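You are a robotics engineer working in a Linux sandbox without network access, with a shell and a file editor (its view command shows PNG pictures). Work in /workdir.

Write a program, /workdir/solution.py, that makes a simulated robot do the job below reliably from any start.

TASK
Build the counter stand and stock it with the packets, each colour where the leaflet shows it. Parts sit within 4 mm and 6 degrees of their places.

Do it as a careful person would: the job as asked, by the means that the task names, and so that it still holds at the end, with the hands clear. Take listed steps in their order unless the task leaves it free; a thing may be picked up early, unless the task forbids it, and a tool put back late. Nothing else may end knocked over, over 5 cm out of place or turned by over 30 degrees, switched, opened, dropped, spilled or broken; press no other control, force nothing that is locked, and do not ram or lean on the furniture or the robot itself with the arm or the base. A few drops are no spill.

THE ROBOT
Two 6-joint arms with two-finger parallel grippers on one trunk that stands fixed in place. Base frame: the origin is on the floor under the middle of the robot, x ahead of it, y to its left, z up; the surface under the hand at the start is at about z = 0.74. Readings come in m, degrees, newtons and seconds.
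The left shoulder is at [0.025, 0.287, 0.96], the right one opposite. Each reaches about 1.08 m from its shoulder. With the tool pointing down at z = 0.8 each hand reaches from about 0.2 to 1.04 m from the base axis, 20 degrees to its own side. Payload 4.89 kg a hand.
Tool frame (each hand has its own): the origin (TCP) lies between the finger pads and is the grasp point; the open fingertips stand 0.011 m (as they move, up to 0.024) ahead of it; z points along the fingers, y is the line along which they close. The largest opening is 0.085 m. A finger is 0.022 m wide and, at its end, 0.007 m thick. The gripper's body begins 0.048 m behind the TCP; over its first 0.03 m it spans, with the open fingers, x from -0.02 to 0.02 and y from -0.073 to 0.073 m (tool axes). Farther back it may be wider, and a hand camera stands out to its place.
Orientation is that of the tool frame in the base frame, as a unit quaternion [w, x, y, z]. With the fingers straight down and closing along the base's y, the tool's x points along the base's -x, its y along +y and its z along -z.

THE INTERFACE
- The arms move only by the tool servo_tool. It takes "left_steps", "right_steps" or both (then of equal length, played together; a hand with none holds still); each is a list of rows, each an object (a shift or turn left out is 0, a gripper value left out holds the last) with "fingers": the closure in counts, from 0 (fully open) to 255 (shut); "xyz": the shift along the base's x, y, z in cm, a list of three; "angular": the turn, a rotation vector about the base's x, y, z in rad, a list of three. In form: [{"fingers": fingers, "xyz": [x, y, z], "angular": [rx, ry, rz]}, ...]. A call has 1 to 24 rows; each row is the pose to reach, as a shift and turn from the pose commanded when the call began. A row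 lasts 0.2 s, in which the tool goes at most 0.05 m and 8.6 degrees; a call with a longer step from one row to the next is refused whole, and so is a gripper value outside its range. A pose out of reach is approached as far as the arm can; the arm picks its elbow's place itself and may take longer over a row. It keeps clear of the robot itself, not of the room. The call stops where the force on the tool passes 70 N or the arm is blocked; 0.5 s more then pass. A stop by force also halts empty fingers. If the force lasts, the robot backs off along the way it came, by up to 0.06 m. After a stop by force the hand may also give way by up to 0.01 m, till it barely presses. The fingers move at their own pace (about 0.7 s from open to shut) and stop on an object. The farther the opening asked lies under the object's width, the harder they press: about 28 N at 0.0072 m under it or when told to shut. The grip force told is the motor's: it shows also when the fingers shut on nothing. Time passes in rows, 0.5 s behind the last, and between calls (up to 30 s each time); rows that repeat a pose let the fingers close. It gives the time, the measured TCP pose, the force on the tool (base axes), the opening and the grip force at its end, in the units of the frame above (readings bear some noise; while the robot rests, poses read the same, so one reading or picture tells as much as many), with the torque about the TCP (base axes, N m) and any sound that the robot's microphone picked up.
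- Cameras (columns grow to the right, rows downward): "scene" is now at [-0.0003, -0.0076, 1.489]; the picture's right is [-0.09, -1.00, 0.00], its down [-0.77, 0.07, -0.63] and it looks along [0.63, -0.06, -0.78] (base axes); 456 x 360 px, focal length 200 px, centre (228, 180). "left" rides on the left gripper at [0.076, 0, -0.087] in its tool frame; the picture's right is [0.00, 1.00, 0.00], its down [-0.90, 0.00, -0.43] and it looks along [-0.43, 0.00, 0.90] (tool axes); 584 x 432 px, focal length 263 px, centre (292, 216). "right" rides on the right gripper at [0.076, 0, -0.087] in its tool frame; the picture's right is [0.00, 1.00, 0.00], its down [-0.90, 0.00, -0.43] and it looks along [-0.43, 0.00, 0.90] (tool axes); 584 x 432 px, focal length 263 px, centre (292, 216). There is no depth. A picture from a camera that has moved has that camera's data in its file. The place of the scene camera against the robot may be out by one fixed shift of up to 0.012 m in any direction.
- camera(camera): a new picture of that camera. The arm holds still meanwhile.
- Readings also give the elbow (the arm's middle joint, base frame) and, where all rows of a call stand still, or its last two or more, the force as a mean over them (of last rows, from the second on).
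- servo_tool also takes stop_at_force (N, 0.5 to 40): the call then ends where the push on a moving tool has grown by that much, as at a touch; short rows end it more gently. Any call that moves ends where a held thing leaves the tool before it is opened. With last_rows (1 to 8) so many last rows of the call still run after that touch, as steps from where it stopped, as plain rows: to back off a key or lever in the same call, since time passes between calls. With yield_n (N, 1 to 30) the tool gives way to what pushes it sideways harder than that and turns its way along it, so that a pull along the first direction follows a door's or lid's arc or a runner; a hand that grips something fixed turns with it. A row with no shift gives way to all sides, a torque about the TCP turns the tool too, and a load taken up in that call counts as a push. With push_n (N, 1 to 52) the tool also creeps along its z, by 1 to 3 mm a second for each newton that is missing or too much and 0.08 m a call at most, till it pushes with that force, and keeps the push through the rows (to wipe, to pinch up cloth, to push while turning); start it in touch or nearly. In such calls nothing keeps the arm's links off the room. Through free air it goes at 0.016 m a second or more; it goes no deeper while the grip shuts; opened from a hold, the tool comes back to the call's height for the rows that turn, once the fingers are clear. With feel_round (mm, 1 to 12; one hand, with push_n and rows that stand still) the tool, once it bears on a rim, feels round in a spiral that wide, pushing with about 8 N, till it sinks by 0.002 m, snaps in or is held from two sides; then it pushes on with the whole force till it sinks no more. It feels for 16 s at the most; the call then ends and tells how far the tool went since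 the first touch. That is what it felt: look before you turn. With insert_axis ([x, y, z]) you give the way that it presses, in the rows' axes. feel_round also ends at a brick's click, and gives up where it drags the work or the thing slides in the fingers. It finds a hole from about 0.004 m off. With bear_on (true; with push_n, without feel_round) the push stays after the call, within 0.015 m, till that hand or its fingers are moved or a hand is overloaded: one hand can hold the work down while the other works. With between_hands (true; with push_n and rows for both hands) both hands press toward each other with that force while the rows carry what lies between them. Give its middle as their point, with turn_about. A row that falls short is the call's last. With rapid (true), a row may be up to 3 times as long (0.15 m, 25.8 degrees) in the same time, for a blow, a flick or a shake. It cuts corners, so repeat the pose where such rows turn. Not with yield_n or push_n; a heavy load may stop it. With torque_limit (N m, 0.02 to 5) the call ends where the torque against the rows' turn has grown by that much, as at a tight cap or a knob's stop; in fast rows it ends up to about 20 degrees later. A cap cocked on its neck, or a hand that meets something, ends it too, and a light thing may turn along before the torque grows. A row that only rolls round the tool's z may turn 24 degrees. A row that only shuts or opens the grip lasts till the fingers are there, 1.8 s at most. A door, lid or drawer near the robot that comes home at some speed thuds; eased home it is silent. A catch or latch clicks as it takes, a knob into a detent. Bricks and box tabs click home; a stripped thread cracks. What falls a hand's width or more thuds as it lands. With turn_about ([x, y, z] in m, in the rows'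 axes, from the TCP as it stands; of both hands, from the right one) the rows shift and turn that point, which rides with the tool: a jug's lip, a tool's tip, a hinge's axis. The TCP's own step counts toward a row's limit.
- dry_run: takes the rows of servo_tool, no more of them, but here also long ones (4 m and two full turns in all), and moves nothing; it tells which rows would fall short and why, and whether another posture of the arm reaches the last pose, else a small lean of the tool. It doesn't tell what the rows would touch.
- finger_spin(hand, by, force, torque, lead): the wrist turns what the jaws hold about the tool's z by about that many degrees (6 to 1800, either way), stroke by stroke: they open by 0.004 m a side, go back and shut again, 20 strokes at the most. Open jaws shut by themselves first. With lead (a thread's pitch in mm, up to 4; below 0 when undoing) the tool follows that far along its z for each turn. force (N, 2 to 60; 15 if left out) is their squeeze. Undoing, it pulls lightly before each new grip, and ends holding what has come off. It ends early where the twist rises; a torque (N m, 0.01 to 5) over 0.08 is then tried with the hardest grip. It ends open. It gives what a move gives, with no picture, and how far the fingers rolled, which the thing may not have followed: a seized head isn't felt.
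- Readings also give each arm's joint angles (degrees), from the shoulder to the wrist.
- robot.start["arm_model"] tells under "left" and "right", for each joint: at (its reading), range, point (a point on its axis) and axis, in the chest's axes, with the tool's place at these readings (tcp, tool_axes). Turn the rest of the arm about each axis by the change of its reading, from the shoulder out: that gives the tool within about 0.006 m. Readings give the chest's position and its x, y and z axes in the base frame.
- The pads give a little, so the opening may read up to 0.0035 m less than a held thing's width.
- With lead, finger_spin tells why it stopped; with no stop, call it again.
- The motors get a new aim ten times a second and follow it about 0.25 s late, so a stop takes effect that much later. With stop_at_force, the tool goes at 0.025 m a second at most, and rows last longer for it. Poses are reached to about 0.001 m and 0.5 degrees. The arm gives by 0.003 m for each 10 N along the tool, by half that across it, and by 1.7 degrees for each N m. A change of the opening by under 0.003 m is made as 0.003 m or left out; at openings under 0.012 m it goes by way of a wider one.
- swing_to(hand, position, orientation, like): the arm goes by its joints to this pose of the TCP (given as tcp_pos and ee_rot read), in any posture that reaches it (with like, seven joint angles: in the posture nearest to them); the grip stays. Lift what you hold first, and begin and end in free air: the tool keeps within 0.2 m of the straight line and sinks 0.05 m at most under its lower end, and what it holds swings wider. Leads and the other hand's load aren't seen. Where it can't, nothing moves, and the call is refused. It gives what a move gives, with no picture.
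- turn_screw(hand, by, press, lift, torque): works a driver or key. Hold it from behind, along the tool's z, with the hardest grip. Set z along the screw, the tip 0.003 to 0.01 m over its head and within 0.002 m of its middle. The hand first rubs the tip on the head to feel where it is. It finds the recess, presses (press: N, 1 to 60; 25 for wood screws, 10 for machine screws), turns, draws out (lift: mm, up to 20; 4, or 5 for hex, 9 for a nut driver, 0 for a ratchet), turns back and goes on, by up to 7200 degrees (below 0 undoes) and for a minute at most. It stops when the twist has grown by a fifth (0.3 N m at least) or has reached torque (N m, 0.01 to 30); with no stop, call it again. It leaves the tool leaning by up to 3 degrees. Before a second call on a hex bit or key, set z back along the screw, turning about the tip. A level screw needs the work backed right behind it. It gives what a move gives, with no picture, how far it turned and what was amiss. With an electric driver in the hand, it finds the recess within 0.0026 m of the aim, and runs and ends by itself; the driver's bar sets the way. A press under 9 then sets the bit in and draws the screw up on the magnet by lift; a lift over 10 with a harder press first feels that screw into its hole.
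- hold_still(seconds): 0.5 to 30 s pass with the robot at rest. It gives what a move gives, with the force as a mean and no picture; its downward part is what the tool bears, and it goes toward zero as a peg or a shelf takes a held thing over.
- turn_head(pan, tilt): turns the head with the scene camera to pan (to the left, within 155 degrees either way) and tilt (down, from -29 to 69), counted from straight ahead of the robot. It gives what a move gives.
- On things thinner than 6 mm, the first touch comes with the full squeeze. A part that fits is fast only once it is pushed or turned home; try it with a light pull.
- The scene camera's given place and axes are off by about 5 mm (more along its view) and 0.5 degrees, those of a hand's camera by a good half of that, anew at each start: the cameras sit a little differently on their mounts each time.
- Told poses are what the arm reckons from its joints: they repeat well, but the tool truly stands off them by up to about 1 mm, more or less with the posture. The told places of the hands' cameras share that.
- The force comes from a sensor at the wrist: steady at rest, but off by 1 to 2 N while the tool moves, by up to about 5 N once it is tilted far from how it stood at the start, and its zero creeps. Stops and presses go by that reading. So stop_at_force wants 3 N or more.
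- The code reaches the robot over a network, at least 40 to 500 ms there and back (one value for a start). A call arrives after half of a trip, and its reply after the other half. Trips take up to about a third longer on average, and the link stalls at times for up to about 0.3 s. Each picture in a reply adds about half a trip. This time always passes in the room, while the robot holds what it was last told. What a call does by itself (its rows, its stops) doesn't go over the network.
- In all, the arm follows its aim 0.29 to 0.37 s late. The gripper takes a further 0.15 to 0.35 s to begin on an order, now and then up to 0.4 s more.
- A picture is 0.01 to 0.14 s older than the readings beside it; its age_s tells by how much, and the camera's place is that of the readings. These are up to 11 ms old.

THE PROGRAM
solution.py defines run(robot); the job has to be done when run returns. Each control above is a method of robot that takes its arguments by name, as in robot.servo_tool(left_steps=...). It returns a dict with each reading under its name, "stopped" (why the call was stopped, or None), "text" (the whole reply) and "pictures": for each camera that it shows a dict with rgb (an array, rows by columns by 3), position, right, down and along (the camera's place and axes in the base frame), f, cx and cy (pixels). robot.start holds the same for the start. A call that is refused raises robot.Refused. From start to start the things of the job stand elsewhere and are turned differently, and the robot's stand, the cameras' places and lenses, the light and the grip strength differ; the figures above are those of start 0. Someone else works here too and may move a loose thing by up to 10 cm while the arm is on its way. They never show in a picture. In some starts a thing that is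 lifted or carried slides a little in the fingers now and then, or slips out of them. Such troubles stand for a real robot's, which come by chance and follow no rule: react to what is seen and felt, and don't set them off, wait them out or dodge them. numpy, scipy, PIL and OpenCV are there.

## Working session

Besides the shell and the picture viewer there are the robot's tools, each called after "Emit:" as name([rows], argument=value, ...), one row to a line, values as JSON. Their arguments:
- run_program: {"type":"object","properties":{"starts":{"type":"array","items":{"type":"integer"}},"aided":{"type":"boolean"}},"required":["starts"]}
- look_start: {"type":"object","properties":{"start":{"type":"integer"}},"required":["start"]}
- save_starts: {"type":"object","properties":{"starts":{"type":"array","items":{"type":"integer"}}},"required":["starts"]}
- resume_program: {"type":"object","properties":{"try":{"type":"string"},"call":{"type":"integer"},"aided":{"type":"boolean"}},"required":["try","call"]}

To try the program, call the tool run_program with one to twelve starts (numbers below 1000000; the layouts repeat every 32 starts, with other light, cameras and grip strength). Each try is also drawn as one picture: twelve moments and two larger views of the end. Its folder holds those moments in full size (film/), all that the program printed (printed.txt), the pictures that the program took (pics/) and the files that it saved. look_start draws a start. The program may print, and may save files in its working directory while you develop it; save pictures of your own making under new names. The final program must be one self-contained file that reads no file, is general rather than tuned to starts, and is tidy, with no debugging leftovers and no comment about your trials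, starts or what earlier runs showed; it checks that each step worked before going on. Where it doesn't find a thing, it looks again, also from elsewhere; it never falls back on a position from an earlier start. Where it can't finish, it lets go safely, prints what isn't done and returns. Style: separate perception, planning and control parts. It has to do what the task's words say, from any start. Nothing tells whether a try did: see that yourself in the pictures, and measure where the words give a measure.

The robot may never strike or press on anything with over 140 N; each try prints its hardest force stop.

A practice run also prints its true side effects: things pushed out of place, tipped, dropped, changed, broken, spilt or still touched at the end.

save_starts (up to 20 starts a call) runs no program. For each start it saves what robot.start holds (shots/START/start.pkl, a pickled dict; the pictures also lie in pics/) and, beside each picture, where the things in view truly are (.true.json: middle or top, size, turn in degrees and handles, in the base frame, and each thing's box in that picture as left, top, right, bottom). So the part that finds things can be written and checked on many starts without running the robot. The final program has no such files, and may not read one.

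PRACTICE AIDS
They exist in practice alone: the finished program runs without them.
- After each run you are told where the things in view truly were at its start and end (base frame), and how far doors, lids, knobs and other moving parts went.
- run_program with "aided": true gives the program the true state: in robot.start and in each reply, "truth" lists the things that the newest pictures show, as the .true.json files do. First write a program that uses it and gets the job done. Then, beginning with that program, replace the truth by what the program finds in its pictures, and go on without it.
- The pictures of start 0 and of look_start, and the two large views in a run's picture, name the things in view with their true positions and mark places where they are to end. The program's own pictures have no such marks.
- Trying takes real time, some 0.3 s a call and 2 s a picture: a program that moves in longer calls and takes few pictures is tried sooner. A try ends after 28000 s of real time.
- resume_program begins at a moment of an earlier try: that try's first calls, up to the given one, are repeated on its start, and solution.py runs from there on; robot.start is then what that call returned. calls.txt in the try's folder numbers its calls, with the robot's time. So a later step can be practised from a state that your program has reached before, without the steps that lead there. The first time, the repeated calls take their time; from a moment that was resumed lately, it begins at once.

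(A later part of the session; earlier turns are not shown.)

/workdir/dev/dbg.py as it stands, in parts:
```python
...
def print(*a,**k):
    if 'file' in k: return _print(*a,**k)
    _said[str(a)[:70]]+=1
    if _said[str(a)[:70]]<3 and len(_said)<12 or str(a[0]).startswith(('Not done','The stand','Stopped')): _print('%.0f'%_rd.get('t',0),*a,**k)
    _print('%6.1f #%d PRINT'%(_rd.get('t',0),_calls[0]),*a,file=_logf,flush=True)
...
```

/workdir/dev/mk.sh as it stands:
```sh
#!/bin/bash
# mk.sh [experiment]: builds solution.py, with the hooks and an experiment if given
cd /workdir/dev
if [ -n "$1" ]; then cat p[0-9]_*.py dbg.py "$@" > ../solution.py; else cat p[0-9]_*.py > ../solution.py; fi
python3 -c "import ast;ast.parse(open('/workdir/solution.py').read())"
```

View /workdir/dev/a.png

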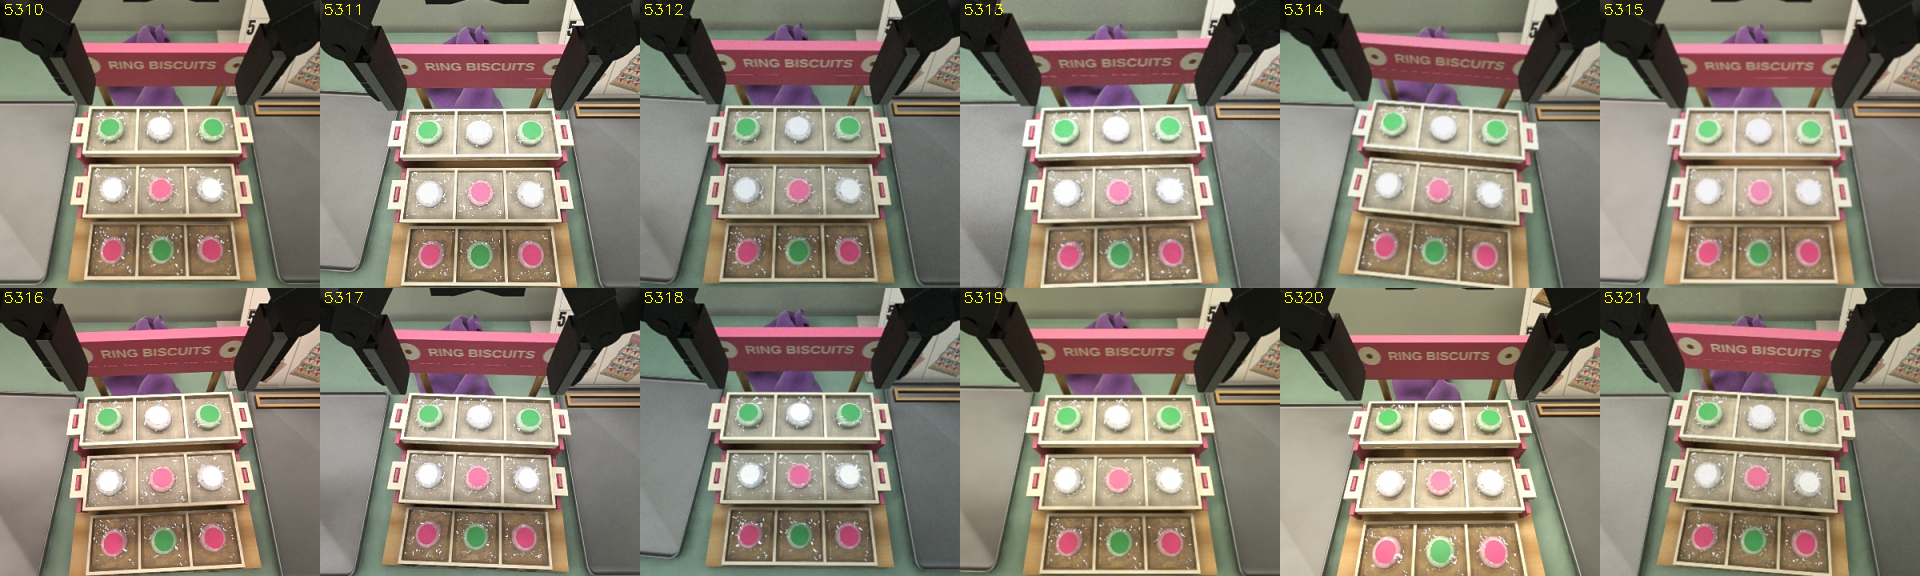

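```bash
cd /workdir/dev; cat > t_meas.py <<'E'
import numpy as np
# base; side,shelf,post,side,shelf,post,header; packets  (x,y in mm, yaw)
D={
5310:"705 -165 -90;728 -48 -90;768 -165 -90;825 -80 -90;729 -282 -90;689 -164 -90;825 -250 -90;824 -165 -90;689 -163 -91;766 -235 -92;610 -95 -90;767 -162 -90;611 -234 -90;689 -233 -92;766 -93 -91;689 -96 -90",
5311:"705 -115 -90;728 2 -90;767 -115 -90;825 -30 -90;729 -232 -90;689 -115 -90;825 -200 -91;825 -114 -90;612 -186 91;766 -184 -91;690 -115 90;765 -114 -91;611 -46 89;688 -184 -92;767 -44 -88;689 -44 -91",
5312:"655 -115 -90;678 2 -90;717 -115 -90;775 -29 -90;679 -232 -90;640 -115 -90;775 -199 -90;775 -114 -90;638 -115 -90;718 -183 -89;561 -185 -90;639 -43 -91;560 -44 -91;717 -114 -92;716 -43 -91;639 -184 -92",
5313:"663 -65 -88;683 52 -88;725 -63 -88;780 24 -88;689 -181 -89;647 -65 -89;785 -146 -87;782 -61 -88;571 -138 91;726 -132 -89;647 -65 -89;725 -62 -85;567 2 95;649 -135 -88;722 8 -87;646 5 -90",
5314:"717 -114 -95;750 0 -95;779 -120 -95;844 -40 -95;730 -233 -95;702 -113 -95;829 -209 -125;836 -124 -95;618 -176 86;774 -188 -92;629 -37 -6;779 -118 -96;700 -111 -95;695 -181 -96;785 -48 -92;707 -42 -95",
5315:"755 -15 -90;778 102 -90;817 -15 -90;875 70 -90;778 -132 -90;739 -15 -90;875 -100 -90;874 -14 -90;661 56 -90;816 -85 -87;739 -16 89;740 56 -90;661 -85 91;816 -14 -89;661 -15 -91;739 -84 -88",
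5316:"616 -66 -88;634 52 -88;678 -64 -88;732 24 -89;643 -182 -88;600 -67 -88;739 -146 -87;734 -61 -88;524 -138 -88;679 -131 -90;519 1 -87;596 5 -89;600 -67 92;602 -134 -89;675 6 -90;677 -62 -88",
5317:"612 -25 -92;639 91 -92;673 -27 -92;735 56 -93;630 -143 -92;596 -24 -92;729 -115 -92;732 -29 -92;517 -91 88;669 -96 -91;595 -24 -93;599 46 -92;522 48 87;674 -27 -93;676 44 -93;593 -93 -92",
5318:"755 -165 -90;778 -48 -90;816 -165 -90;875 -80 -90;778 -282 -90;739 -164 -90;875 -250 -90;874 -165 -90;661 -94 -91;817 -234 -91;661 -234 -90;739 -96 -90;738 -164 -89;816 -164 -90;816 -94 -91;739 -233 -89",
5319:"655 -65 -90;678 52 -90;717 -65 -90;775 20 -89;678 -182 -90;639 -65 -90;775 -150 -116;774 -64 -90;560 -135 -90;717 -133 -91;639 -63 -89;717 -62 -88;561 6 -90;639 -133 -88;561 -64 -90;639 7 -90",
5320:"805 48 -90;827 165 -90;867 48 90;925 134 -90;828 -69 -90;789 49 -90;925 -37 -90;924 49 -90;710 -20 -89;867 -22 -92;789 48 -94;788 116 -90;710 118 -85;868 46 -91;868 121 -89;788 -19 -91",
5321:"768 -216 -94;799 -101 -94;830 -220 -94;893 -139 -94;783 -334 -94;752 -215 -94;881 -309 -94;887 -225 -94;753 -213 -96;823 -288 -93;670 -280 85;757 -145 -94;678 -140 87;830 -220 86;834 -147 -93;745 -283 -94"}
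parts=np.array([(23,117),(23,-117),(-16,0),(62,0),(119.6,85),(119.6,-85),(119.6,0)])
pock=np.array([(x,y) for x in(-94,-16,62) for y in(-70,0,70)])
w=lambda a,p:(a+p/2)%p-p/2
for s,t in D.items():
    a=np.array([r.split() for r in t.split(';')],float); b=a[0]; th=np.radians(b[2]+90)
    R=np.array([[np.cos(th),-np.sin(th)],[np.sin(th),np.cos(th)]]); l=(a[:,:2]-b[:2])@R
    e=lambda L,P:np.linalg.norm(L[:,None]-P,axis=2).min(1).max()
    print(s,'parts %.1f mm %.0f deg | posts spin %.0f | packets %.1f mm, %.0f deg (mod 90), %.0f (mod 180)'%(e(l[1:8],parts),np.abs(w(a[[1,2,4,5,7],2]-b[2],180)).max(),np.abs(w(a[[3,6],2]-b[2],360)).max(),e(l[8:],pock),np.abs(w(a[8:,2]-b[2],90)).max(),np.abs(w(a[8:,2]-b[2],180)).max()))
E
python3 t_meas.py
```

```text
5310 parts 1.0 mm 0 deg | posts spin 0 | packets 3.0 mm, 2 deg (mod 90), 2 (mod 180)
5311 parts 1.1 mm 0 deg | posts spin 1 | packets 2.2 mm, 2 deg (mod 90), 2 (mod 180)
5312 parts 1.1 mm 0 deg | posts spin 0 | packets 2.2 mm, 2 deg (mod 90), 2 (mod 180)
5313 parts 1.3 mm 1 deg | posts spin 1 | packets 1.6 mm, 3 deg (mod 90), 3 (mod 180)
5314 parts 1.0 mm 0 deg | posts spin 30 | packets 1.9 mm, 3 deg (mod 90), 89 (mod 180)
5315 parts 1.2 mm 0 deg | posts spin 0 | packets 1.4 mm, 3 deg (mod 90), 3 (mod 180)
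5316 parts 1.7 mm 0 deg | posts spin 1 | packets 3.1 mm, 2 deg (mod 90), 2 (mod 180)
5317 parts 1.0 mm 0 deg | posts spin 1 | packets 2.8 mm, 1 deg (mod 90), 1 (mod 180)
5318 parts 1.0 mm 0 deg | posts spin 0 | packets 2.0 mm, 1 deg (mod 90), 1 (mod 180)
5319 parts 1.2 mm 0 deg | posts spin 26 | packets 3.0 mm, 2 deg (mod 90), 2 (mod 180)
5320 parts 1.2 mm 0 deg | posts spin 0 | packets 3.2 mm, 5 deg (mod 90), 5 (mod 180)
5321 parts 0.7 mm 0 deg | posts spin 0 | packets 3.6 mm, 2 deg (mod 90), 2 (mod 180)
```

View /workdir/runs/041_start5314/film.png

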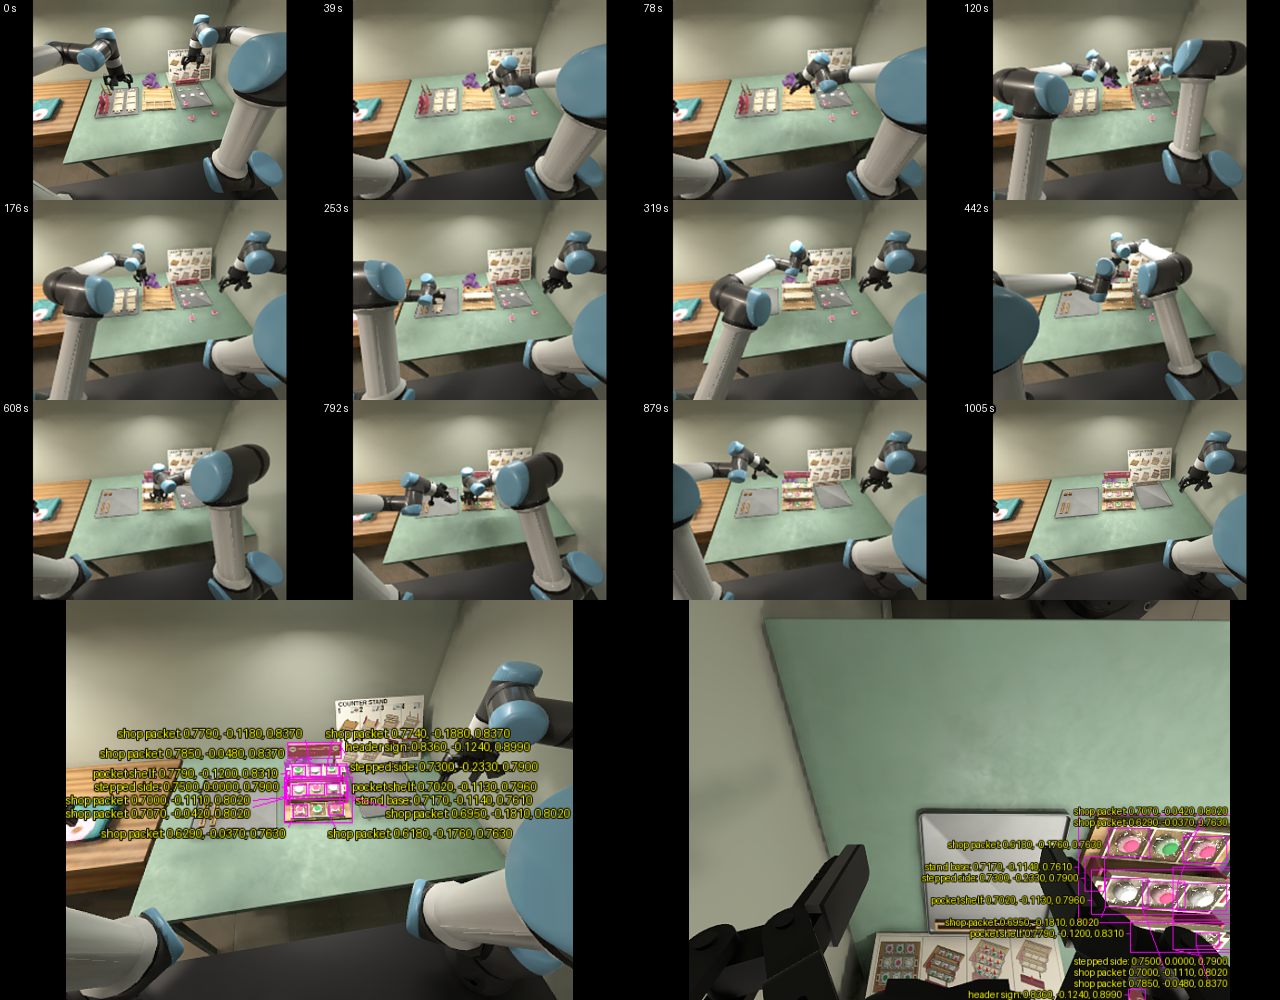

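```bash
cd /workdir/runs/041_start5317; wc -l calls.txt; sed -n 1,3p calls.txt | cut -c1-300; tail -n 135 calls.txt | cut -c1-170; ls pics | grep png | tail -n 45 | tr '\n' ' '
```

```text
552 calls.txt
1 1.8 s servo_tool
2 2.1 s camera
3 4.1 s servo_tool
418 807.8 s camera
419 810.9 s servo_tool
420 811.2 s camera
421 815.6 s servo_tool
422 815.9 s camera
423 818.4 s servo_tool
424 818.7 s camera
425 821.0 s servo_tool
426 821.3 s camera
427 822.8 s servo_tool
428 825.3 s servo_tool
429 827.4 s servo_tool
430 830.0 s servo_tool
431 830.3 s camera
432 835.3 s servo_tool
433 836.8 s servo_tool
434 840.1 s servo_tool
435 840.4 s camera
436 840.8 s camera
437 842.6 s servo_tool
438 845.4 s servo_tool
439 847.4 s servo_tool
440 849.0 s servo_tool
441 850.7 s servo_tool
442 852.4 s servo_tool
443 852.7 s camera
444 853.1 s camera
445 858.0 s servo_tool
446 858.3 s camera
447 860.7 s servo_tool
448 861.0 s camera
449 862.9 s servo_tool
450 863.2 s camera
451 864.7 s servo_tool
452 867.2 s servo_tool
453 868.9 s servo_tool
454 871.6 s servo_tool
455 871.9 s camera
456 877.2 s servo_tool
457 878.6 s servo_tool
458 880.8 s servo_tool
459 881.0 s camera
460 881.5 s camera
461 883.4 s servo_tool
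462 886.2 s servo_tool
463 887.9 s servo_tool
464 889.6 s servo_tool
465 891.2 s servo_tool
466 892.9 s servo_tool
467 893.1 s camera
468 893.6 s camera
469 897.6 s servo_tool
470 897.9 s camera
471 900.3 s servo_tool
472 900.6 s camera
473 903.6 s servo_tool
474 907.5 s servo_tool
475 907.8 s camera
476 909.4 s servo_tool
477 911.7 s servo_tool
478 913.1 s servo_tool
479 914.6 s servo_tool
480 916.5 s servo_tool
481 920.0 s servo_tool
482 923.3 s servo_tool
483 925.8 s servo_tool
484 926.1 s camera
485 928.6 s servo_tool
486 928.9 s camera
487 931.9 s servo_tool
488 935.5 s servo_tool
489 938.8 s servo_tool
490 939.1 s camera
491 940.6 s servo_tool
492 943.1 s servo_tool
493 944.6 s servo_tool
494 947.4 s servo_tool
495 947.7 s camera
496 952.1 s servo_tool
497 953.6 s servo_tool
498 956.5 s servo_tool
499 956.8 s camera
500 957.2 s camera
501 959.1 s servo_tool
502 961.8 s servo_tool
503 963.5 s servo_tool
504 965.2 s servo_tool
505 966.7 s servo_tool
506 968.4 s servo_tool
507 968.7 s camera
508 969.1 s camera
509 972.5 s servo_tool
510 975.6 s servo_tool
511 975.8 s camera
512 978.9 s servo_tool
513 979.1 s camera
514 984.0 s servo_tool
515 986.9 s servo_tool
516 987.2 s camera
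517 990.2 s servo_tool
518 990.5 s camera
519 995.3 s servo_tool
520 1000.4 s servo_tool
521 1002.3 s servo_tool
522 1006.0 s servo_tool
523 1008.4 s servo_tool
524 1010.1 s servo_tool
525 1012.3 s servo_tool
526 1014.2 s servo_tool
527 1017.6 s servo_tool
528 1020.3 s servo_tool
529 1022.0 s servo_tool
530 1024.0 s servo_tool
531 1025.9 s servo_tool
532 1029.4 s servo_tool
533 1030.9 s servo_tool
534 1033.6 s servo_tool
535 1035.2 s servo_tool
536 1037.3 s servo_tool
537 1039.2 s servo_tool
538 1042.6 s servo_tool
539 1045.0 s servo_tool
540 1046.7 s servo_tool
541 1048.0 s servo_tool
542 1050.9 s servo_tool
543 1051.2 s camera
544 1054.2 s servo_tool
545 1054.5 s camera
546 1059.3 s servo_tool
547 1062.2 s servo_tool
548 1062.5 s camera
549 1065.6 s servo_tool
550 1065.9 s camera
551 1068.3 s servo_tool
552 1071.8 s servo_tool
435_right.png 437_right.png 441_left.png 450_right.png 452_right.png 454_right.png 461_left.png 463_left.png 466_right.png 468_right.png 470_right.png 473_right.png 475_right.png 480_right.png 484_right.png 485_left.png 492_right.png 493_left.png 495_right.png 497_right.png 500_right.png 505_right.png 509_right.png 510_left.png 517_right.png 518_left.png 520_right.png 522_right.png 525_left.png 535_right.png 537_right.png 541_left.png 546_left.png 550_left.png 551_right.png 559_left.png 560_right.png 563_left.png 565_left.png 568_right.png 570_right.png 596_left.png 598_left.png 601_right.png 604_right.png 
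```

```bash
cd /workdir/dev; cat dbg.py | head -120; cat e0.py; ./mk.sh e0.py
```

```text
# ---- development hooks
import pickle as _pk, time as _time, traceback as _tb
np.set_printoptions(precision=2,suppress=True,linewidth=200)
_n=[0]; _calls=[0]; _logf=open('log.txt','w'); _rd={}
def log(*a): print('%6.1f #%d'%(_rd.get('t',0),_calls[0]),*a,file=_logf,flush=True)
def mmdeg(T):
    v=untwist(T); return np.r_[v[:3]*1000,np.degrees(v[3:])]
def xyzy(T): return '(%.1f %.1f %.1f yaw %.1f lean %.1f)'%(*(T[:3,3]*1000),yaw_of(T if T[2,2]>-0.01 else T@DOWN),lean_of(T if T[2,2]>-0.01 else T@DOWN))
class _Robot:
    def __init__(s,r):
        s.r=r; s.start=dict(r.start); s.last=None; s.Refused=r.Refused
        if 'arm_model' not in s.start: s.start['arm_model']=_AM
    def __getattr__(s,k):
        f=getattr(s.r,k)
        def g(**kw):
            _calls[0]+=1; s.last=f(**kw)
            if 't' in s.last: _rd['t']=s.last['t']
            return s.last
        return g
_ci=Crew.__init__
def _ci2(self,robot,scene): _ci(self,_Robot(robot),scene)
Crew.__init__=_ci2
def _bodies(scene):
    L=scene.bodies()
    names={id(b):k.name for k,b in scene.mounted.items()}
    return [dict(shape=[k for k,v in globals().items() if v is b.shape and k.isupper()] or [b.shape.blocks],pose=b.pose,parent=b.parent is not None,holder=b.holder,place=names.get(id(b)),colour=b.shape.name) for b in L]
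_look=Crew.look
def _look2(self,hand):
    v=_look(self,hand); r=self.robot.last; o=self.other(hand)
    p=dict(r['pictures'][hand.name])
    _pk.dump(dict(p=p,name=hand.name,tools=self.tools,opening=hand.opening,other=o.arm.spheres(o.pose,o.opening),error=hand.camera.error,truth=r.get('truth'),t=_rd.get('t'),bodies=_bodies(self.scene),corner=self.scene.corner),open('v%03d_%s.pkl'%(_n[0],hand.name),'wb'))
    v.number=_n[0]; v.truth=r.get('truth'); log('   view',_n[0],hand.name); _n[0]+=1
    return v
Crew.look=_look2
_play=Hand.play
def _play2(h,poses,fingers=None,**o):
    try: return _play(h,poses,fingers,**o)
    finally:
        extra=[l for l in h.readings['text'].split('\n') if not l.startswith(('t:','left_','right_','chest','head','left joints','right joints','truth'))]
        d=(h.pose[:3,3]-poses[-1][:3,3])*1000
        log(' ',h.name[0].upper(),len(poses),'f',fingers,o or '',xyzy(h.pose),'d',d,'F',np.array(h.readings[h.name+'_force']),*(['M',h.readings[h.name+'_ft_torque']] if o else []),'w %.1f'%(h.opening*1000),'g',h.readings[h.name+'_finger_force'],*extra)
Hand.play=_play2
_fit=fit; _quiet=[0]
def fit(fr,views,*a,**k):
    before={b:b.pose for b in fr}; t=_time.process_time(); _fit(fr,views,*a,**k)
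    if _quiet[0]: return
    log('   fit',[getattr(v,'number','?') for v in views],'%.1fs'%(_time.process_time()-t),*[(c.name,mmdeg(c.error)) for c in k.get('cameras',())])
    for b in [b for b in fr if len(fr)<4 or b.holder or b.parent is None or b.matched<.6 and b.seen>20 or max(abs(mmdeg(inverse(before[b])@b.pose)))>.7 or b is list(fr)[-1]]: log('      ',b.shape.name,b.holder or '',xyzy(b.pose),'by',mmdeg(inverse(before[b])@b.pose),'seen',b.seen,'m %.2f'%b.matched)
_fp=find_parts
def find_parts(shape,G,play,views,*a,**k):
    _quiet[0]+=1; t=_time.process_time()
    try: F=_fp(shape,G,play,views,*a,**k)
    finally: _quiet[0]-=1
    log('   find',shape.name,[getattr(v,'number','?') for v in views],'%.1fs'%(_time.process_time()-t),[(xyzy(b.pose),round(b.matched,2)) for b in F],'guesses',[round(float(g[0]),2) for g in G]); return F
_fw=fit_widely
def fit_widely(b,play,views,*a,**k):
    _quiet[0]+=1; t=_time.process_time(); p=b.pose
    try: _fw(b,play,views,*a,**k)
    finally: _quiet[0]-=1
    log('   wide',[getattr(v,'number','?') for v in views],'%.1fs'%(_time.process_time()-t),b.shape.name,b.holder or '',xyzy(b.pose),'by',mmdeg(inverse(p)@b.pose),'seen',b.seen,'m %.2f'%b.matched)
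_ft=fit_tumbled
def fit_tumbled(b,views,*a,**k):
    _quiet[0]+=1; t=_time.process_time(); p=b.pose
    try: _ft(b,views,*a,**k)
    finally: _quiet[0]-=1
    log('   tumbled',[getattr(v,'number','?') for v in views],'%.1fs'%(_time.process_time()-t),b.shape.name,xyzy(b.pose),'seen',b.seen,'m %.2f'%b.matched)
def _trace(cls,*names):
    for n in names:
        def w(f,n):
            def g(*a,**k):
                log(n.upper(),*[getattr(x,'name',None) or getattr(getattr(x,'shape',None),'name','') for x in a[1:]])
                try: return f(*a,**k)
                except Exception as e: log('  !!',n,repr(e)); raise
            return g
        setattr(cls,n,w(getattr(cls,n),n))
for _c in ('Survey','Builder','Stocker'):
    if _c in globals(): _trace(globals()[_c],*[n for n,f in vars(globals()[_c]).items() if callable(f) and not isinstance(f,staticmethod) and n[0]!='_' and n not in ('seats','ways','tool_for','watch','next_place','way_home','slides','stopover','adopt','unload','approach','furnish','look_out','plan','squeeze','measure','lower','let_go','confirm','choose','in_the_way','clear_away','locate','examine_part','examine_packet','off_middle','close_on','draw')])
_trace(Crew,'park','withdraw')
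_print=print; _said=Counter()
def print(*a,**k):
    if 'file' in k: return _print(*a,**k)
    _said[str(a)[:70]]+=1
    if _said[str(a)[:70]]<3 and len(_said)<12 or str(a[0]).startswith(('Not done','The stand','Stopped')): _print('%.0f'%_rd.get('t',0),*a,**k)
    _print('%6.1f #%d PRINT'%(_rd.get('t',0),_calls[0]),*a,file=_logf,flush=True)
_fpk=find_packets
def find_packets(shape,views,*a,**k):
    F=_fpk(shape,views,*a,**k); log('   find',shape.name,[getattr(v,'number','?') for v in views],[xyzy(b.pose) for b in F[:5]]); return F
_fy=film_yaw
def film_yaw(b,vs):
    y=_fy(b,vs); log('   film yaw',y); return y
_AM={'left': {'at': [14.87, 7.41, 0.0, 99.16, 106.62, 89.96, 14.88], 'range': [[-170.0, 170.0], [-95.0, 112.0], [0.0, 0.0], [2.0, 164.0], [-66.0, 273.0], [-170.0, 170.0], [-175.0, 175.0]], 'point': [[0.06, 0.42, 0.0], [0.0246, 0.2866, 0.0], [0.0246, 0.2866, 0.0], [0.1112, 0.3992, 0.4215], [0.4743, 0.3027, 0.3097], [0.4417, 0.18, 0.3097], [0.5385, 0.1542, 0.2098]], 'axis': [[0.0, 0.0, -1.0], [0.2566, 0.9665, 0.0], [0.0, 0.0, 0.0], [0.2566, 0.9665, 0.0], [-0.2566, -0.9665, 0.0], [0.9665, -0.2566, 0.001], [-0.0008, 0.0009, 1.0]], 'slides': [False, False, False, False, False, False, False], 'tcp': [0.5386, 0.1541, 0.0677], 'tool_axes': [[-1.0, -0.0001, -0.0008], [-0.0001, 1.0, -0.0009], [0.0008, -0.0009, -1.0]]}, 'right': {'at': [-13.54, 0.81, 0.0, 98.01, 98.82, 89.99, -13.55], 'range': [[-170.0, 170.0], [-95.0, 112.0], [0.0, 0.0], [2.0, 164.0], [-66.0, 273.0], [-170.0, 170.0], [-175.0, 175.0]], 'point': [[0.06, -0.42, 0.0], [0.0923, -0.2858, 0.0], [0.0923, -0.2858, 0.0], [0.0675, -0.4146, 0.425], [0.4441, -0.5053, 0.3648], [0.4738, -0.3818, 0.3648], [0.571, -0.4052, 0.2648]], 'axis': [[0.0, 0.0, 1.0], [0.2341, 0.9722, 0.0], [0.0, 0.0, 0.0], [0.2341, 0.9722, 0.0], [-0.2341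, -0.9722, 0.0], [-0.9722, 0.2341, 0.0], [0.0, 0.0002, -1.0]], 'slides': [False, False, False, False, False, False, False], 'tcp': [0.571, -0.4051, 0.1228], 'tool_axes': [[-1.0, -0.0002, 0.0], [-0.0002, 1.0, 0.0002], [0.0, 0.0002, -1.0]]}}
_cs=Survey.check_stand
def _cs2(self):
    _cs(self); log('   STAND',*['%s %d/%.2f %s;'%(p.name,b.seen,b.matched,mmdeg(inverse(p.seat_like(b.pose))@b.pose).round(1).tolist()) for p,b in self.scene.mounted.items()])
Survey.check_stand=_cs2
```

Emit:
run_program(starts=[5317,5315], aided=false)

```text
start 5317: the program ran to its end; ended at 1104 s after 565 calls; force stops 0; side effects: none; picture: runs/042_start5317/film.png
truly, at the start (base frame, m): stand base middle [0.612, -0.025, 0.761], turned -92.0 degrees; stepped side middle [0.56, 0.437, 0.791], turned -90.0 degrees; pocket shelf middle [0.62, 0.313, 0.751], turned 0.0 degrees; sign post middle [0.71, 0.437, 0.81], turned -90.0 degrees; stepped side middle [0.56, 0.397, 0.791], turned -90.0 degrees; pocket shelf middle [0.62, 0.21, 0.751], turned 0.0 degrees; sign post middle [0.71, 0.397, 0.81], turned -90.0 degrees; header sign middle [0.755, -0.315, 0.774], turned -90.0 degrees; shop packet middle [0.362, -0.438, 0.749], turned 83.0 degrees; shop packet middle [0.679, -0.23, 0.753], turned -90.0 degrees; shop packet middle [0.519, -0.376, 0.753], turned -86.0 degrees; shop packet middle [0.597, -0.4, 0.753], turned -95.0 degrees; shop packet middle [0.432, -0.255, 0.75], turned 139.0 degrees; shop packet middle [0.597, -0.315, 0.753], turned -85.0 degrees; shop packet middle [0.679, -0.4, 0.753], turned -95.0 degrees; shop packet middle [0.597, -0.23, 0.753], turned -90.0 degrees
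truly, at the end (base frame, m): stand base middle [0.612, -0.025, 0.761], turned -92.0 degrees; stepped side middle [0.64, 0.091, 0.79], turned -92.0 degrees; pocket shelf middle [0.674, -0.028, 0.831], turned -93.0 degrees; sign post middle [0.735, 0.055, 0.82], turned -92.0 degrees; stepped side middle [0.63, -0.143, 0.79], turned -92.0 degrees; pocket shelf middle [0.597, -0.025, 0.796], turned -92.0 degrees; sign post middle [0.729, -0.114, 0.82], turned -92.0 degrees; header sign middle [0.732, -0.03, 0.899], turned -92.0 degrees; shop packet middle [0.515, -0.091, 0.763], turned 87.0 degrees; shop packet middle [0.671, -0.095, 0.837], turned -92.0 degrees; shop packet middle [0.595, -0.023, 0.802], turned -94.0 degrees; shop packet middle [0.599, 0.049, 0.802], turned -92.0 degrees; shop packet middle [0.521, 0.049, 0.763], turned 87.0 degrees; shop packet middle [0.674, -0.025, 0.837], turned -92.0 degrees; shop packet middle [0.676, 0.044, 0.837], turned -92.0 degrees; shop packet middle [0.592, -0.092, 0.802], turned -92.0 degrees
743 pink packet at the front left: the fingers met something at the pink packet
766 pink packet at the front left: the fingers met something at the pink packet
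1104 The stand is built and stocked.

start 5315: the program ran to its end; ended at 1029 s after 506 calls; force stops 0; side effects: none; picture: runs/042_start5315/film.png
truly, at the start (base frame, m): stand base middle [0.755, -0.015, 0.761], turned -90.0 degrees; stepped side middle [0.722, 0.429, 0.791], turned -92.0 degrees; pocket shelf middle [0.778, 0.304, 0.751], turned -2.0 degrees; sign post middle [0.872, 0.425, 0.81], turned -92.0 degrees; stepped side middle [0.721, 0.389, 0.791], turned -92.0 degrees; pocket shelf middle [0.775, 0.201, 0.751], turned -2.0 degrees; sign post middle [0.871, 0.385, 0.81], turned -92.0 degrees; header sign middle [0.905, -0.315, 0.774], turned -90.0 degrees; shop packet middle [0.665, -0.4, 0.753], turned -95.0 degrees; shop packet middle [0.829, -0.23, 0.753], turned -90.0 degrees; shop packet middle [0.583, -0.238, 0.751], turned 134.0 degrees; shop packet middle [0.747, -0.4, 0.753], turned -95.0 degrees; shop packet middle [0.541, -0.384, 0.749], turned 122.0 degrees; shop packet middle [0.747, -0.315, 0.753], turned -85.0 degrees; shop packet middle [0.829, -0.4, 0.753], turned -95.0 degrees; shop packet middle [0.747, -0.23, 0.753], turned -90.0 degrees
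truly, at the end (base frame, m): stand base middle [0.755, -0.015, 0.761], turned -90.0 degrees; stepped side middle [0.779, 0.102, 0.79], turned -90.0 degrees; pocket shelf middle [0.817, -0.016, 0.831], turned -90.0 degrees; sign post middle [0.875, 0.071, 0.82], turned -90.0 degrees; stepped side middle [0.778, -0.132, 0.79], turned -90.0 degrees; pocket shelf middle [0.74, -0.015, 0.796], turned -90.0 degrees; sign post middle [0.875, -0.1, 0.82], turned -91.0 degrees; header sign middle [0.875, -0.015, 0.899], turned -90.0 degrees; shop packet middle [0.661, 0.056, 0.763], turned -93.0 degrees; shop packet middle [0.816, -0.083, 0.837], turned -90.0 degrees; shop packet middle [0.74, -0.016, 0.802], turned 87.0 degrees; shop packet middle [0.739, 0.057, 0.802], turned -90.0 degrees; shop packet middle [0.661, -0.084, 0.763], turned 90.0 degrees; shop packet middle [0.817, -0.015, 0.837], turned -92.0 degrees; shop packet middle [0.661, -0.013, 0.763], turned -90.0 degrees; shop packet middle [0.739, -0.084, 0.802], turned -90.0 degrees
697 pink packet at the middle centre: the fingers met something at the pink packet
1029 The stand is built and stocked.
```

```bash
cd /workdir/dev; ./mk.sh; md5sum ../solution.py; cd ../runs; awk '$1>722 && $1<880' 042_start5317/log.txt | cut -c1-210 | head -130
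```

```text
084ea58cb731b0b42316a07661fbeb70  ../solution.py
 723.5 #373   R 4 f None  (676.3 -27.0 891.9 yaw -2.4 lean 0.2) d [-0.18 -0.08 -0.25] F [ 0.1 -0.1 -1. ] w 70.5 g 0.0
 723.5 #374    view 126 right
 723.5 #375    view 127 left
 723.5 #375    fit [126, 127] 0.3s
 723.5 #375        base  (612.9 -24.7 740.2 yaw -2.3 lean 0.0) by [ 0.48 -0.06 -0.16  0.02 -0.05 -0.04] seen 404 m 0.84
 723.5 #375        white packet  (61.7 1.4 89.0 yaw 0.0 lean 0.0) by [-0.35  1.36  1.4  -0.    0.    0.  ] seen 148 m 0.84
 723.5 #375 FILL pink packet at the front left
 723.5 #375 GRIP_SERVES pink packet at the front left
 723.5 #375 FETCH pink packet at the front left
 723.5 #375 EXAMINE pink packet
 723.5 #375 PARK left
 728.8 #376   L 16 f None  (440.0 559.8 1040.4 yaw -0.3 lean 0.1) d [ 0.  -0.2  0.4] F [-0.6 -1.  -0.1] w 85.3 g 0.1
 731.9 #377   R 11 f 0  (426.6 -253.9 841.1 yaw 0.1 lean 18.1) d [-0.48  0.1   0.24] F [-0.6  0.9  0. ] w 85.3 g 0.1
 731.9 #378    view 128 right
 734.6 #379   R 7 f 0  (478.8 -254.3 827.0 yaw 0.1 lean 17.1) d [ 0.15 -0.3  -0.08] F [ 0.8 -0.3 -0.8] w 85.3 g 0.1
 734.6 #380    view 129 right
 734.6 #380    find pink packet [128, 129] ['(430.0 -255.0 743.7 yaw 0.0 lean 0.0)']
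 734.6 #380    wide [128, 129] 0.0s pink packet  (430.4 -255.2 742.4 yaw 0.0 lean 0.0) by [ 0.44 -0.16 -1.34 -0.   -0.    0.  ] seen 104 m 0.87
 734.6 #380    wide [128, 129] 0.0s pink packet  (432.7 -255.0 742.7 yaw -0.0 lean 7.2) by [ 2.67 -0.   -0.97  0.48 -7.21 -0.  ] seen 104 m 1.00
 734.6 #380    film yaw -41.0
 734.6 #380 TAKE 
 737.6 #381   R 8 f 45  (430.6 -255.0 792.4 yaw -41.3 lean 0.1) d [0.16 0.16 0.2 ] F [ 0.4  0.3 -0.4] w 70.5 g 0.0
 737.6 #382    view 130 right
 737.6 #382    fit [130] 0.0s
 737.6 #382        pink packet  (431.3 -256.1 740.0 yaw -41.0 lean 0.0) by [ 1.23 -0.12  0.01  0.   -0.    0.  ] seen 52 m 0.73
 737.6 #382    film yaw -2.0
 739.4 #383   R 2 f None  (431.6 -255.8 792.5 yaw -42.7 lean 0.1) d [0.31 0.26 0.29] F [-0.1  0.4 -0.4] w 70.5 g 0.0
 741.7 #384   R 8 f None {'stop_at_force': 5} (431.5 -256.0 769.0 yaw -42.7 lean 0.0) d [0.21 0.06 7.14] F [-0.8 -0.1  1.5] M [0.01, -0.1, 0.0] w 70.5 g 0.4 stopped in row 7 (right hand): the force on the tool 
 743.4 #385   R 4 f None  (430.8 -255.9 792.1 yaw -43.2 lean 0.1) d [-0.49  0.16 -0.11] F [-0.2  0.5 -1. ] w 70.5 g 0.0
 743.4 #385   !! take Setback('the fingers met something at the pink packet')
 743.4 #385   !! fetch Setback('the fingers met something at the pink packet')
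 743.4 #385   !! fill Setback('the fingers met something at the pink packet')
 743.4 #385 PRINT pink packet at the front left: the fingers met something at the pink packet
 743.4 #385 RECOVER
 743.4 #385 PARK left
 744.7 #386   L 2 f None  (440.1 559.7 1040.4 yaw -0.3 lean 0.0) d [ 0.1 -0.3  0.4] F [-1.1 -0.9  0.2] w 85.3 g 0.0
 744.7 #386 WITHDRAW right
 744.7 #386 FILL pink packet at the front left
 744.7 #386 GRIP_SERVES pink packet at the front left
 744.7 #386 FETCH pink packet at the front left
 744.7 #386 EXAMINE pink packet
 747.4 #387   R 9 f 0  (427.4 -256.3 837.4 yaw -0.3 lean 18.2) d [ 0.03 -0.24  0.22] F [-0.2  1.  -0.2] w 85.3 g 0.1
 747.4 #388    view 131 right
 750.1 #389   R 7 f 0  (478.9 -256.1 823.8 yaw -0.3 lean 16.9) d [-0.03 -0.04  0.41] F [ 0.2 -0.4 -0.8] w 85.3 g 0.0
 750.1 #390    view 132 right
 750.1 #390    find pink packet [131, 132] ['(430.3 -255.1 743.0 yaw 0.0 lean 0.0)']
 750.1 #390    wide [131, 132] 0.0s pink packet  (430.6 -254.9 742.8 yaw -43.0 lean 0.0) by [ 0.1   0.29 -0.19  0.   -0.    0.  ] seen 104 m 0.88
 750.1 #390    wide [131, 132] 0.0s pink packet  (432.8 -254.9 743.0 yaw -43.0 lean 7.3) by [ 1.72  1.84  0.02  5.04 -5.3   0.  ] seen 104 m 1.00
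 750.1 #390    film yaw 0.0
 750.1 #390 TAKE 
 750.1 #390 PARK right
 753.3 #391   R 9 f None  (439.8 -385.0 1040.4 yaw 0.1 lean 0.2) d [-0.2 -0.   0.4] F [ 0.4 -0.1 -0.7] w 85.3 g 0.0
 756.8 #392   L 13 f 45  (432.9 112.6 904.2 yaw -23.6 lean 6.4) d [-0.38  0.01 -0.15] F [-0.8 -0.4 -0.5] w 70.5 g 0.1
 760.1 #393   L 12 f 45  (428.1 -252.0 793.5 yaw -43.0 lean 12.1) d [ 0.33  0.3  -0.07] F [-1.7 -0.7 -0.8] w 70.5 g 0.1
 760.1 #394    view 133 left
 760.1 #394    fit [133] 0.0s
 760.1 #394        pink packet  (431.6 -256.1 740.0 yaw -43.0 lean 0.0) by [ 1.56 -0.22  0.01  0.   -0.    0.  ] seen 52 m 0.62
 760.1 #394    film yaw 0.0
 761.9 #395   L 2 f None  (428.6 -253.2 793.9 yaw -43.0 lean 12.2) d [-0.16  0.33  0.33] F [-1.1 -0.8  0.2] w 70.5 g 0.0
 764.4 #396   L 8 f None {'stop_at_force': 5} (428.5 -253.5 765.6 yaw -43.0 lean 12.1) d [-0.26  0.03  2.94] F [-1.9 -1.   1.9] M [0.18, -0.21, 0.04] w 70.5 g 0.3 stopped in row 8 (left hand): the force on the 
 766.1 #397   L 4 f None  (428.8 -253.5 793.6 yaw -43.0 lean 12.2) d [0.04 0.03 0.03] F [-1.1 -1.4 -1.3] w 70.5 g 0.0
 766.1 #397   !! take Setback('the fingers met something at the pink packet')
 766.1 #397   !! fetch Setback('the fingers met something at the pink packet')
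 766.1 #397   !! fill Setback('the fingers met something at the pink packet')
 766.1 #397 PRINT pink packet at the front left: the fingers met something at the pink packet
 766.1 #397 RECOVER
 766.1 #397 PARK right
 767.4 #398   R 2 f None  (440.2 -384.9 1040.1 yaw 0.1 lean 0.3) d [0.2 0.1 0.1] F [ 0.2  0.  -0.5] w 85.3 g 0.0
 767.4 #398 WITHDRAW left
 767.4 #398 FILL pink packet at the front left
 767.4 #398 GRIP_SERVES pink packet at the front left
 767.4 #398 FETCH pink packet at the front left
 767.4 #398 EXAMINE pink packet
 767.4 #398 PARK left
 770.9 #399   L 13 f None  (434.6 194.4 929.1 yaw -19.4 lean 5.9) d [-0.36 -0.11 -0.19] F [-1.  -0.6  0.1] w 70.5 g 0.1
 774.2 #400   L 12 f None  (440.1 560.3 1040.2 yaw -0.1 lean 0.0) d [0.1 0.3 0.2] F [-0.4 -0.9 -0.9] w 70.5 g 0.1
 776.7 #401   R 8 f 0  (427.4 -255.4 837.1 yaw -0.2 lean 17.9) d [-0.23  0.73 -0.07] F [-0.6  0.1 -0.1] w 85.3 g 0.0
 776.7 #402    view 134 right
 779.5 #403   R 7 f 0  (479.4 -256.4 823.7 yaw -0.1 lean 17.1) d [ 0.2  -0.27  0.32] F [ 0.  -0.3 -0.6] w 85.3 g 0.0
 779.5 #404    view 135 right
 779.5 #404    find pink packet [134, 135] ['(430.6 -255.1 743.0 yaw 0.0 lean 0.0)']
 779.5 #404    wide [134, 135] 0.0s pink packet  (430.4 -254.9 742.9 yaw -43.0 lean 0.0) by [-0.25  0.08 -0.15  0.   -0.    0.  ] seen 104 m 0.91
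 779.5 #404    wide [134, 135] 0.0s pink packet  (432.5 -254.7 743.0 yaw -43.0 lean 6.6) by [ 1.1   1.63 -0.    5.03 -4.31  0.  ] seen 104 m 1.00
 779.5 #404    film yaw 2.0
 779.5 #404 TAKE 
 782.7 #405   R 9 f 45  (427.2 -252.9 793.3 yaw -40.7 lean 12.0) d [-0.34 -0.5  -0.27] F [0.2 0.1 0. ] w 70.5 g 0.0
 782.7 #406    view 136 right
 782.7 #406    fit [136] 0.0s
 782.7 #406        pink packet  (431.3 -256.4 740.0 yaw -41.0 lean 0.0) by [ 1.62 -0.54  0.01  0.   -0.    0.  ] seen 52 m 0.62
 782.7 #406    film yaw -1.0
 784.5 #407   R 2 f None  (428.7 -254.1 793.4 yaw -41.8 lean 11.9) d [ 0.25 -0.28 -0.17] F [ 0.1  0.  -0.1] w 70.5 g 0.1
 787.0 #408   R 8 f None {'stop_at_force': 5} (429.2 -253.6 766.8 yaw -42.2 lean 12.2) d [0.75 0.22 4.14] F [-0.8 -0.3  1. ] M [0.05, -0.08, 0.01] w 70.5 g 0.2 stopped in row 8 (right hand): the force on the to
 788.7 #409   R 4 f None  (428.5 -253.4 792.9 yaw -42.2 lean 12.1) d [ 0.05  0.42 -0.67] F [-0.2  0.3  0. ] w 70.5 g 0.1
 788.7 #409   !! take Setback('the fingers met something at the pink packet')
 788.7 #409   !! fetch Setback('the fingers met something at the pink packet')
 788.7 #409   !! fill Setback('the fingers met something at the pink packet')
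 788.7 #409 PRINT pink packet at the front left: the fingers met something at the pink packet
 788.7 #409 RECOVER
 788.7 #409 PARK left
 790.0 #410   L 2 f None  (440.2 560.2 1040.1 yaw -0.1 lean 0.0) d [0.2 0.2 0.1] F [-0.5 -0.8 -0.8] w 70.5 g 0.2
 790.0 #410 WITHDRAW right
 790.0 #410 REVIEW
 790.0 #410 CHECK_STAND
 790.0 #410 PARK right
 792.7 #411   R 9 f None  (440.4 -384.9 1039.8 yaw 0.1 lean 0.3) d [ 0.4  0.1 -0.2] F [ 0.3  0.6 -0.2] w 70.5 g 0.0
 796.8 #412   L 16 f 0  (549.5 48.6 981.2 yaw -45.1 lean 28.0) d [ 0.25  0.04 -0.52] F [-1.4 -0.9 -0.1] w 85.3 g 0.0
 796.8 #413    view 137 left
 800.1 #414   L 10 f 0  (618.3 -24.7 1010.9 yaw -0.2 lean 1.9) d [-0.15  0.36  0.11] F [-0.9 -0.5 -0.1] w 85.3 g 0.0
 800.1 #415    view 138 left
 800.1 #415 PARK left
 805.3 #416   L 19 f None  (440.0 559.7 1040.2 yaw 0.0 lean 0.0) d [ 0.  -0.3  0.2] F [-0.9 -1.9 -0.5] w 85.3 g 0.0
 808.2 #417   R 10 f 0  (549.3 -98.9 981.4 yaw 44.9 lean 27.8) d [ 0.05 -0.23 -0.32] F [-0.1  1.5 -0.9] w 85.3 g 0.1
 808.2 #418    view 139 right
 811.5 #419   R 10 f 0  (618.1 -25.0 1010.6 yaw 0.1 lean 2.0) d [-0.35  0.06 -0.19] F [ 0.1  0.1 -0.5] w 85.3 g 0.2
 811.5 #420    view 140 right
 811.5 #420    fit [137, 138, 139, 140] 0.8s
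 811.5 #420        base  (612.5 -24.1 740.3 yaw -2.3 lean 0.1) by [-0.48  0.54  0.11  0.05 -0.03 -0.02] seen 1694 m 0.91
 811.5 #420        white packet  (61.7 1.5 89.2 yaw 0.0 lean 0.0) by [ 0.08  0.18  0.16  0.   -0.    0.  ] seen 320 m 0.81
 811.5 #420    STAND right side 321/0.88 [0.6, -0.1, 0.1, 0.3, -0.4, 0.0]; left side 306/0.89 [0.9, 0.3, 0.3, 0.9, -0.4, -0.0]; lower shelf 2177/0.96 [0.5, -0.7, 0.5, 0.0, -0.2, 0.1]; upper shelf 2310/0.92 [0.4
 811.5 #420 FILL white packet at the middle left
 811.5 #420 GRIP_SERVES white packet at the middle left
 811.5 #420 FETCH white packet at the middle left
 811.5 #420 EXAMINE white packet
 816.2 #421   R 13 f 0  (595.0 -397.8 841.5 yaw 0.2 lean 17.9) d [-0.08  0.2   0.64] F [-0.5  0.5 -0.1] w 85.3 g 0.1
 816.2 #422    view 141 right
 819.0 #423   R 7 f 0  (646.0 -397.7 827.2 yaw -0.1 lean 16.9) d [-0.65  0.3   0.12] F [ 0.4 -0.6 -0.4] w 85.3 g 0.1
 819.0 #424    view 142 right
 819.0 #424    find white packet [141, 142] ['(598.0 -397.0 746.7 yaw 0.0 lean 0.0)']
 819.0 #424    wide [141, 142] 0.3s white packet  (596.8 -399.5 746.3 yaw 0.0 lean 0.0) by [-1.17 -2.5  -0.4   0.   -0.    0.  ] seen 208 m 0.77
 819.0 #424    wide [141, 142] 0.3s white packet  (596.7 -398.3 745.7 yaw 0.0 lean 4.3) by [-1.31 -1.34 -1.02  4.17  0.96  0.  ] seen 208 m 0.79
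```

```bash
cd /workdir/runs; awk '$1>675 && $1<725' 042_start5315/log.txt | cut -c1-210 | head -60
```

```text
 675.1 #326   R 1 f 45  (659.9 -14.9 786.1 yaw 0.0 lean 12.2) d [ 0.24 -0.17 -0.16] F [-0.6 -1.6  1.5] w 70.8 g 0.1
 676.9 #327   R 4 f None  (660.0 -14.7 819.7 yaw 0.0 lean 12.2) d [ 0.34 -0.04 -0.14] F [-0.3 -1.3  0.1] w 70.8 g 0.1
 676.9 #328    view 112 right
 676.9 #329    view 113 left
 676.9 #329    fit [112, 113] 0.2s
 676.9 #329        base  (755.2 -14.4 740.9 yaw -0.1 lean 0.1) by [ 0.01  0.35  0.29  0.01 -0.07 -0.11] seen 1101 m 0.81
 676.9 #329        green packet  (-93.4 1.3 15.0 yaw 0.0 lean 0.0) by [ 0.6   1.25  2.4   0.   -0.    0.  ] seen 104 m 1.00
 676.9 #329 FILL pink packet at the middle centre
 676.9 #329 GRIP_SERVES pink packet at the middle centre
 676.9 #329 FETCH pink packet at the middle centre
 676.9 #329 EXAMINE pink packet
 676.9 #329 PARK left
 681.9 #330   L 14 f None  (440.3 560.2 1040.4 yaw 0.1 lean 0.2) d [0.3 0.2 0.4] F [ 0.2 -0.2  0. ] w 85.2 g 0.0
 684.5 #331   R 8 f 0  (577.5 -237.1 840.5 yaw 0.2 lean 17.7) d [ 0.42 -0.1  -0.36] F [-0.2 -1.2  0.6] w 85.2 g 0.0
 684.5 #332    view 114 right
 687.3 #333   R 7 f 0  (628.4 -236.8 827.3 yaw 0.1 lean 16.8) d [-0.25  0.2   0.22] F [ 0.6 -1.  -0.2] w 85.2 g 0.1
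 687.3 #334    view 115 right
 687.3 #334    find pink packet [114, 115] ['(582.0 -238.0 743.7 yaw 0.0 lean 0.0)']
 687.3 #334    wide [114, 115] 0.0s pink packet  (581.6 -237.6 742.9 yaw 0.0 lean 0.0) by [-0.43  0.42 -0.78 -0.   -0.    0.  ] seen 104 m 0.90
 687.3 #334    wide [114, 115] 0.0s pink packet  (583.9 -237.5 742.9 yaw 0.0 lean 7.7) by [ 1.87  0.46 -0.77  0.12 -7.67  0.  ] seen 104 m 1.00
 687.3 #334    film yaw 42.0
 687.3 #334 TAKE 
 690.7 #335   R 9 f 45  (578.6 -239.8 793.5 yaw 42.0 lean 12.0) d [-0.13  0.33 -0.07] F [ 0.2 -1.   0.5] w 70.5 g 0.1
 690.7 #336    view 116 right
 690.7 #336    fit [116] 0.0s
 690.7 #336        pink packet  (582.1 -236.1 740.0 yaw 42.0 lean 0.0) by [ 1.4   0.79  0.   -0.   -0.    0.  ] seen 52 m 0.58
 690.7 #336    film yaw 0.0
 692.6 #337   R 2 f None  (579.6 -238.7 793.6 yaw 42.0 lean 12.0) d [ 0.36 -0.09  0.03] F [ 0.1 -1.8  0.6] w 70.5 g 0.0
 695.2 #338   R 8 f None {'stop_at_force': 5} (579.6 -238.7 766.6 yaw 41.9 lean 12.0) d [ 0.36 -0.09  3.95] F [-0.2 -0.7  2.4] M [0.11, 0.05, 0.05] w 70.5 g 0.4 stopped in row 8 (right hand): the force on the t
 697.0 #339   R 4 f None  (579.7 -239.0 792.8 yaw 42.0 lean 12.0) d [ 0.46 -0.39 -0.77] F [ 0.4 -1.7  0.1] w 70.5 g 0.1
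 697.0 #339   !! take Setback('the fingers met something at the pink packet')
 697.0 #339   !! fetch Setback('the fingers met something at the pink packet')
 697.0 #339   !! fill Setback('the fingers met something at the pink packet')
 697.0 #339 PRINT pink packet at the middle centre: the fingers met something at the pink packet
 697.0 #339 RECOVER
 697.0 #339 PARK left
 698.3 #340   L 2 f None  (440.3 560.1 1040.4 yaw 0.0 lean 0.1) d [0.3 0.1 0.4] F [ 0.5 -0.2 -0.6] w 85.2 g 0.1
 698.3 #340 WITHDRAW right
 698.3 #340 FILL pink packet at the middle centre
 698.3 #340 GRIP_SERVES pink packet at the middle centre
 698.3 #340 FETCH pink packet at the middle centre
 698.3 #340 EXAMINE pink packet
 700.9 #341   R 8 f 0  (577.8 -236.0 837.3 yaw 0.1 lean 17.8) d [-0.36  0.06  0.13] F [-0.9 -1.5  0.8] w 85.2 g 0.2
 700.9 #342    view 117 right
 703.8 #343   R 7 f 0  (629.7 -236.2 823.3 yaw 0.0 lean 16.8) d [-0.02 -0.14 -0.08] F [ 0.1 -1.   0. ] w 85.2 g 0.2
 703.8 #344    view 118 right
 703.8 #344    find pink packet [117, 118] ['(581.1 -237.1 743.0 yaw 0.0 lean 0.0)']
 703.8 #344    wide [117, 118] 0.0s pink packet  (581.4 -237.5 742.9 yaw 42.0 lean 0.0) by [-0.06 -0.52 -0.07 -0.   -0.    0.  ] seen 104 m 0.88
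 703.8 #344    wide [117, 118] 0.0s pink packet  (583.6 -237.5 743.1 yaw 42.0 lean 7.6) by [ 1.63 -2.    0.09 -5.   -5.67 -0.  ] seen 104 m 1.00
 703.8 #344    film yaw 0.0
 703.8 #344 TAKE 
 707.5 #345   R 9 f 45  (574.9 -243.0 792.7 yaw 41.7 lean 0.0) d [0.21 0.5  0.5 ] F [ 0.3 -1.1  0.6] w 70.5 g 0.1
 707.5 #346    view 119 right
 707.5 #346    fit [119] 0.0s
 707.5 #346        pink packet  (582.1 -236.2 740.0 yaw 42.0 lean 0.0) by [ 1.42  0.43  0.01  0.   -0.    0.  ] seen 52 m 0.63
 707.5 #346    film yaw 2.0
 709.4 #347   R 2 f None  (575.7 -243.2 791.6 yaw 44.0 lean 0.1) d [ 0.03 -0.73 -0.61] F [ 0.4 -1.2  0.8] w 70.5 g 0.0
 712.0 #348   R 8 f None {'stop_at_force': 5} (575.4 -242.2 762.1 yaw 44.0 lean 0.0) d [-0.27  0.27  0.24] F [-0.3 -1.5  0.9] M [0.23, -0.03, 0.02] w 70.5 g 0.1
 713.8 #349   R 1 f 99  (575.4 -242.2 762.3 yaw 44.0 lean 0.0) d [-0.27  0.27  0.44] F [-0.4 -1.7  1.4] w 56.4 g 17.3
 716.6 #350   R 9 f None {'stop_at_force': 20} (575.6 -242.1 801.8 yaw 44.0 lean 0.0) d [-0.07  0.37 -0.06] F [ 0.2 -1.1 -0.2] M [0.16, 0.06, 0.0] w 56.4 g 17.1
```

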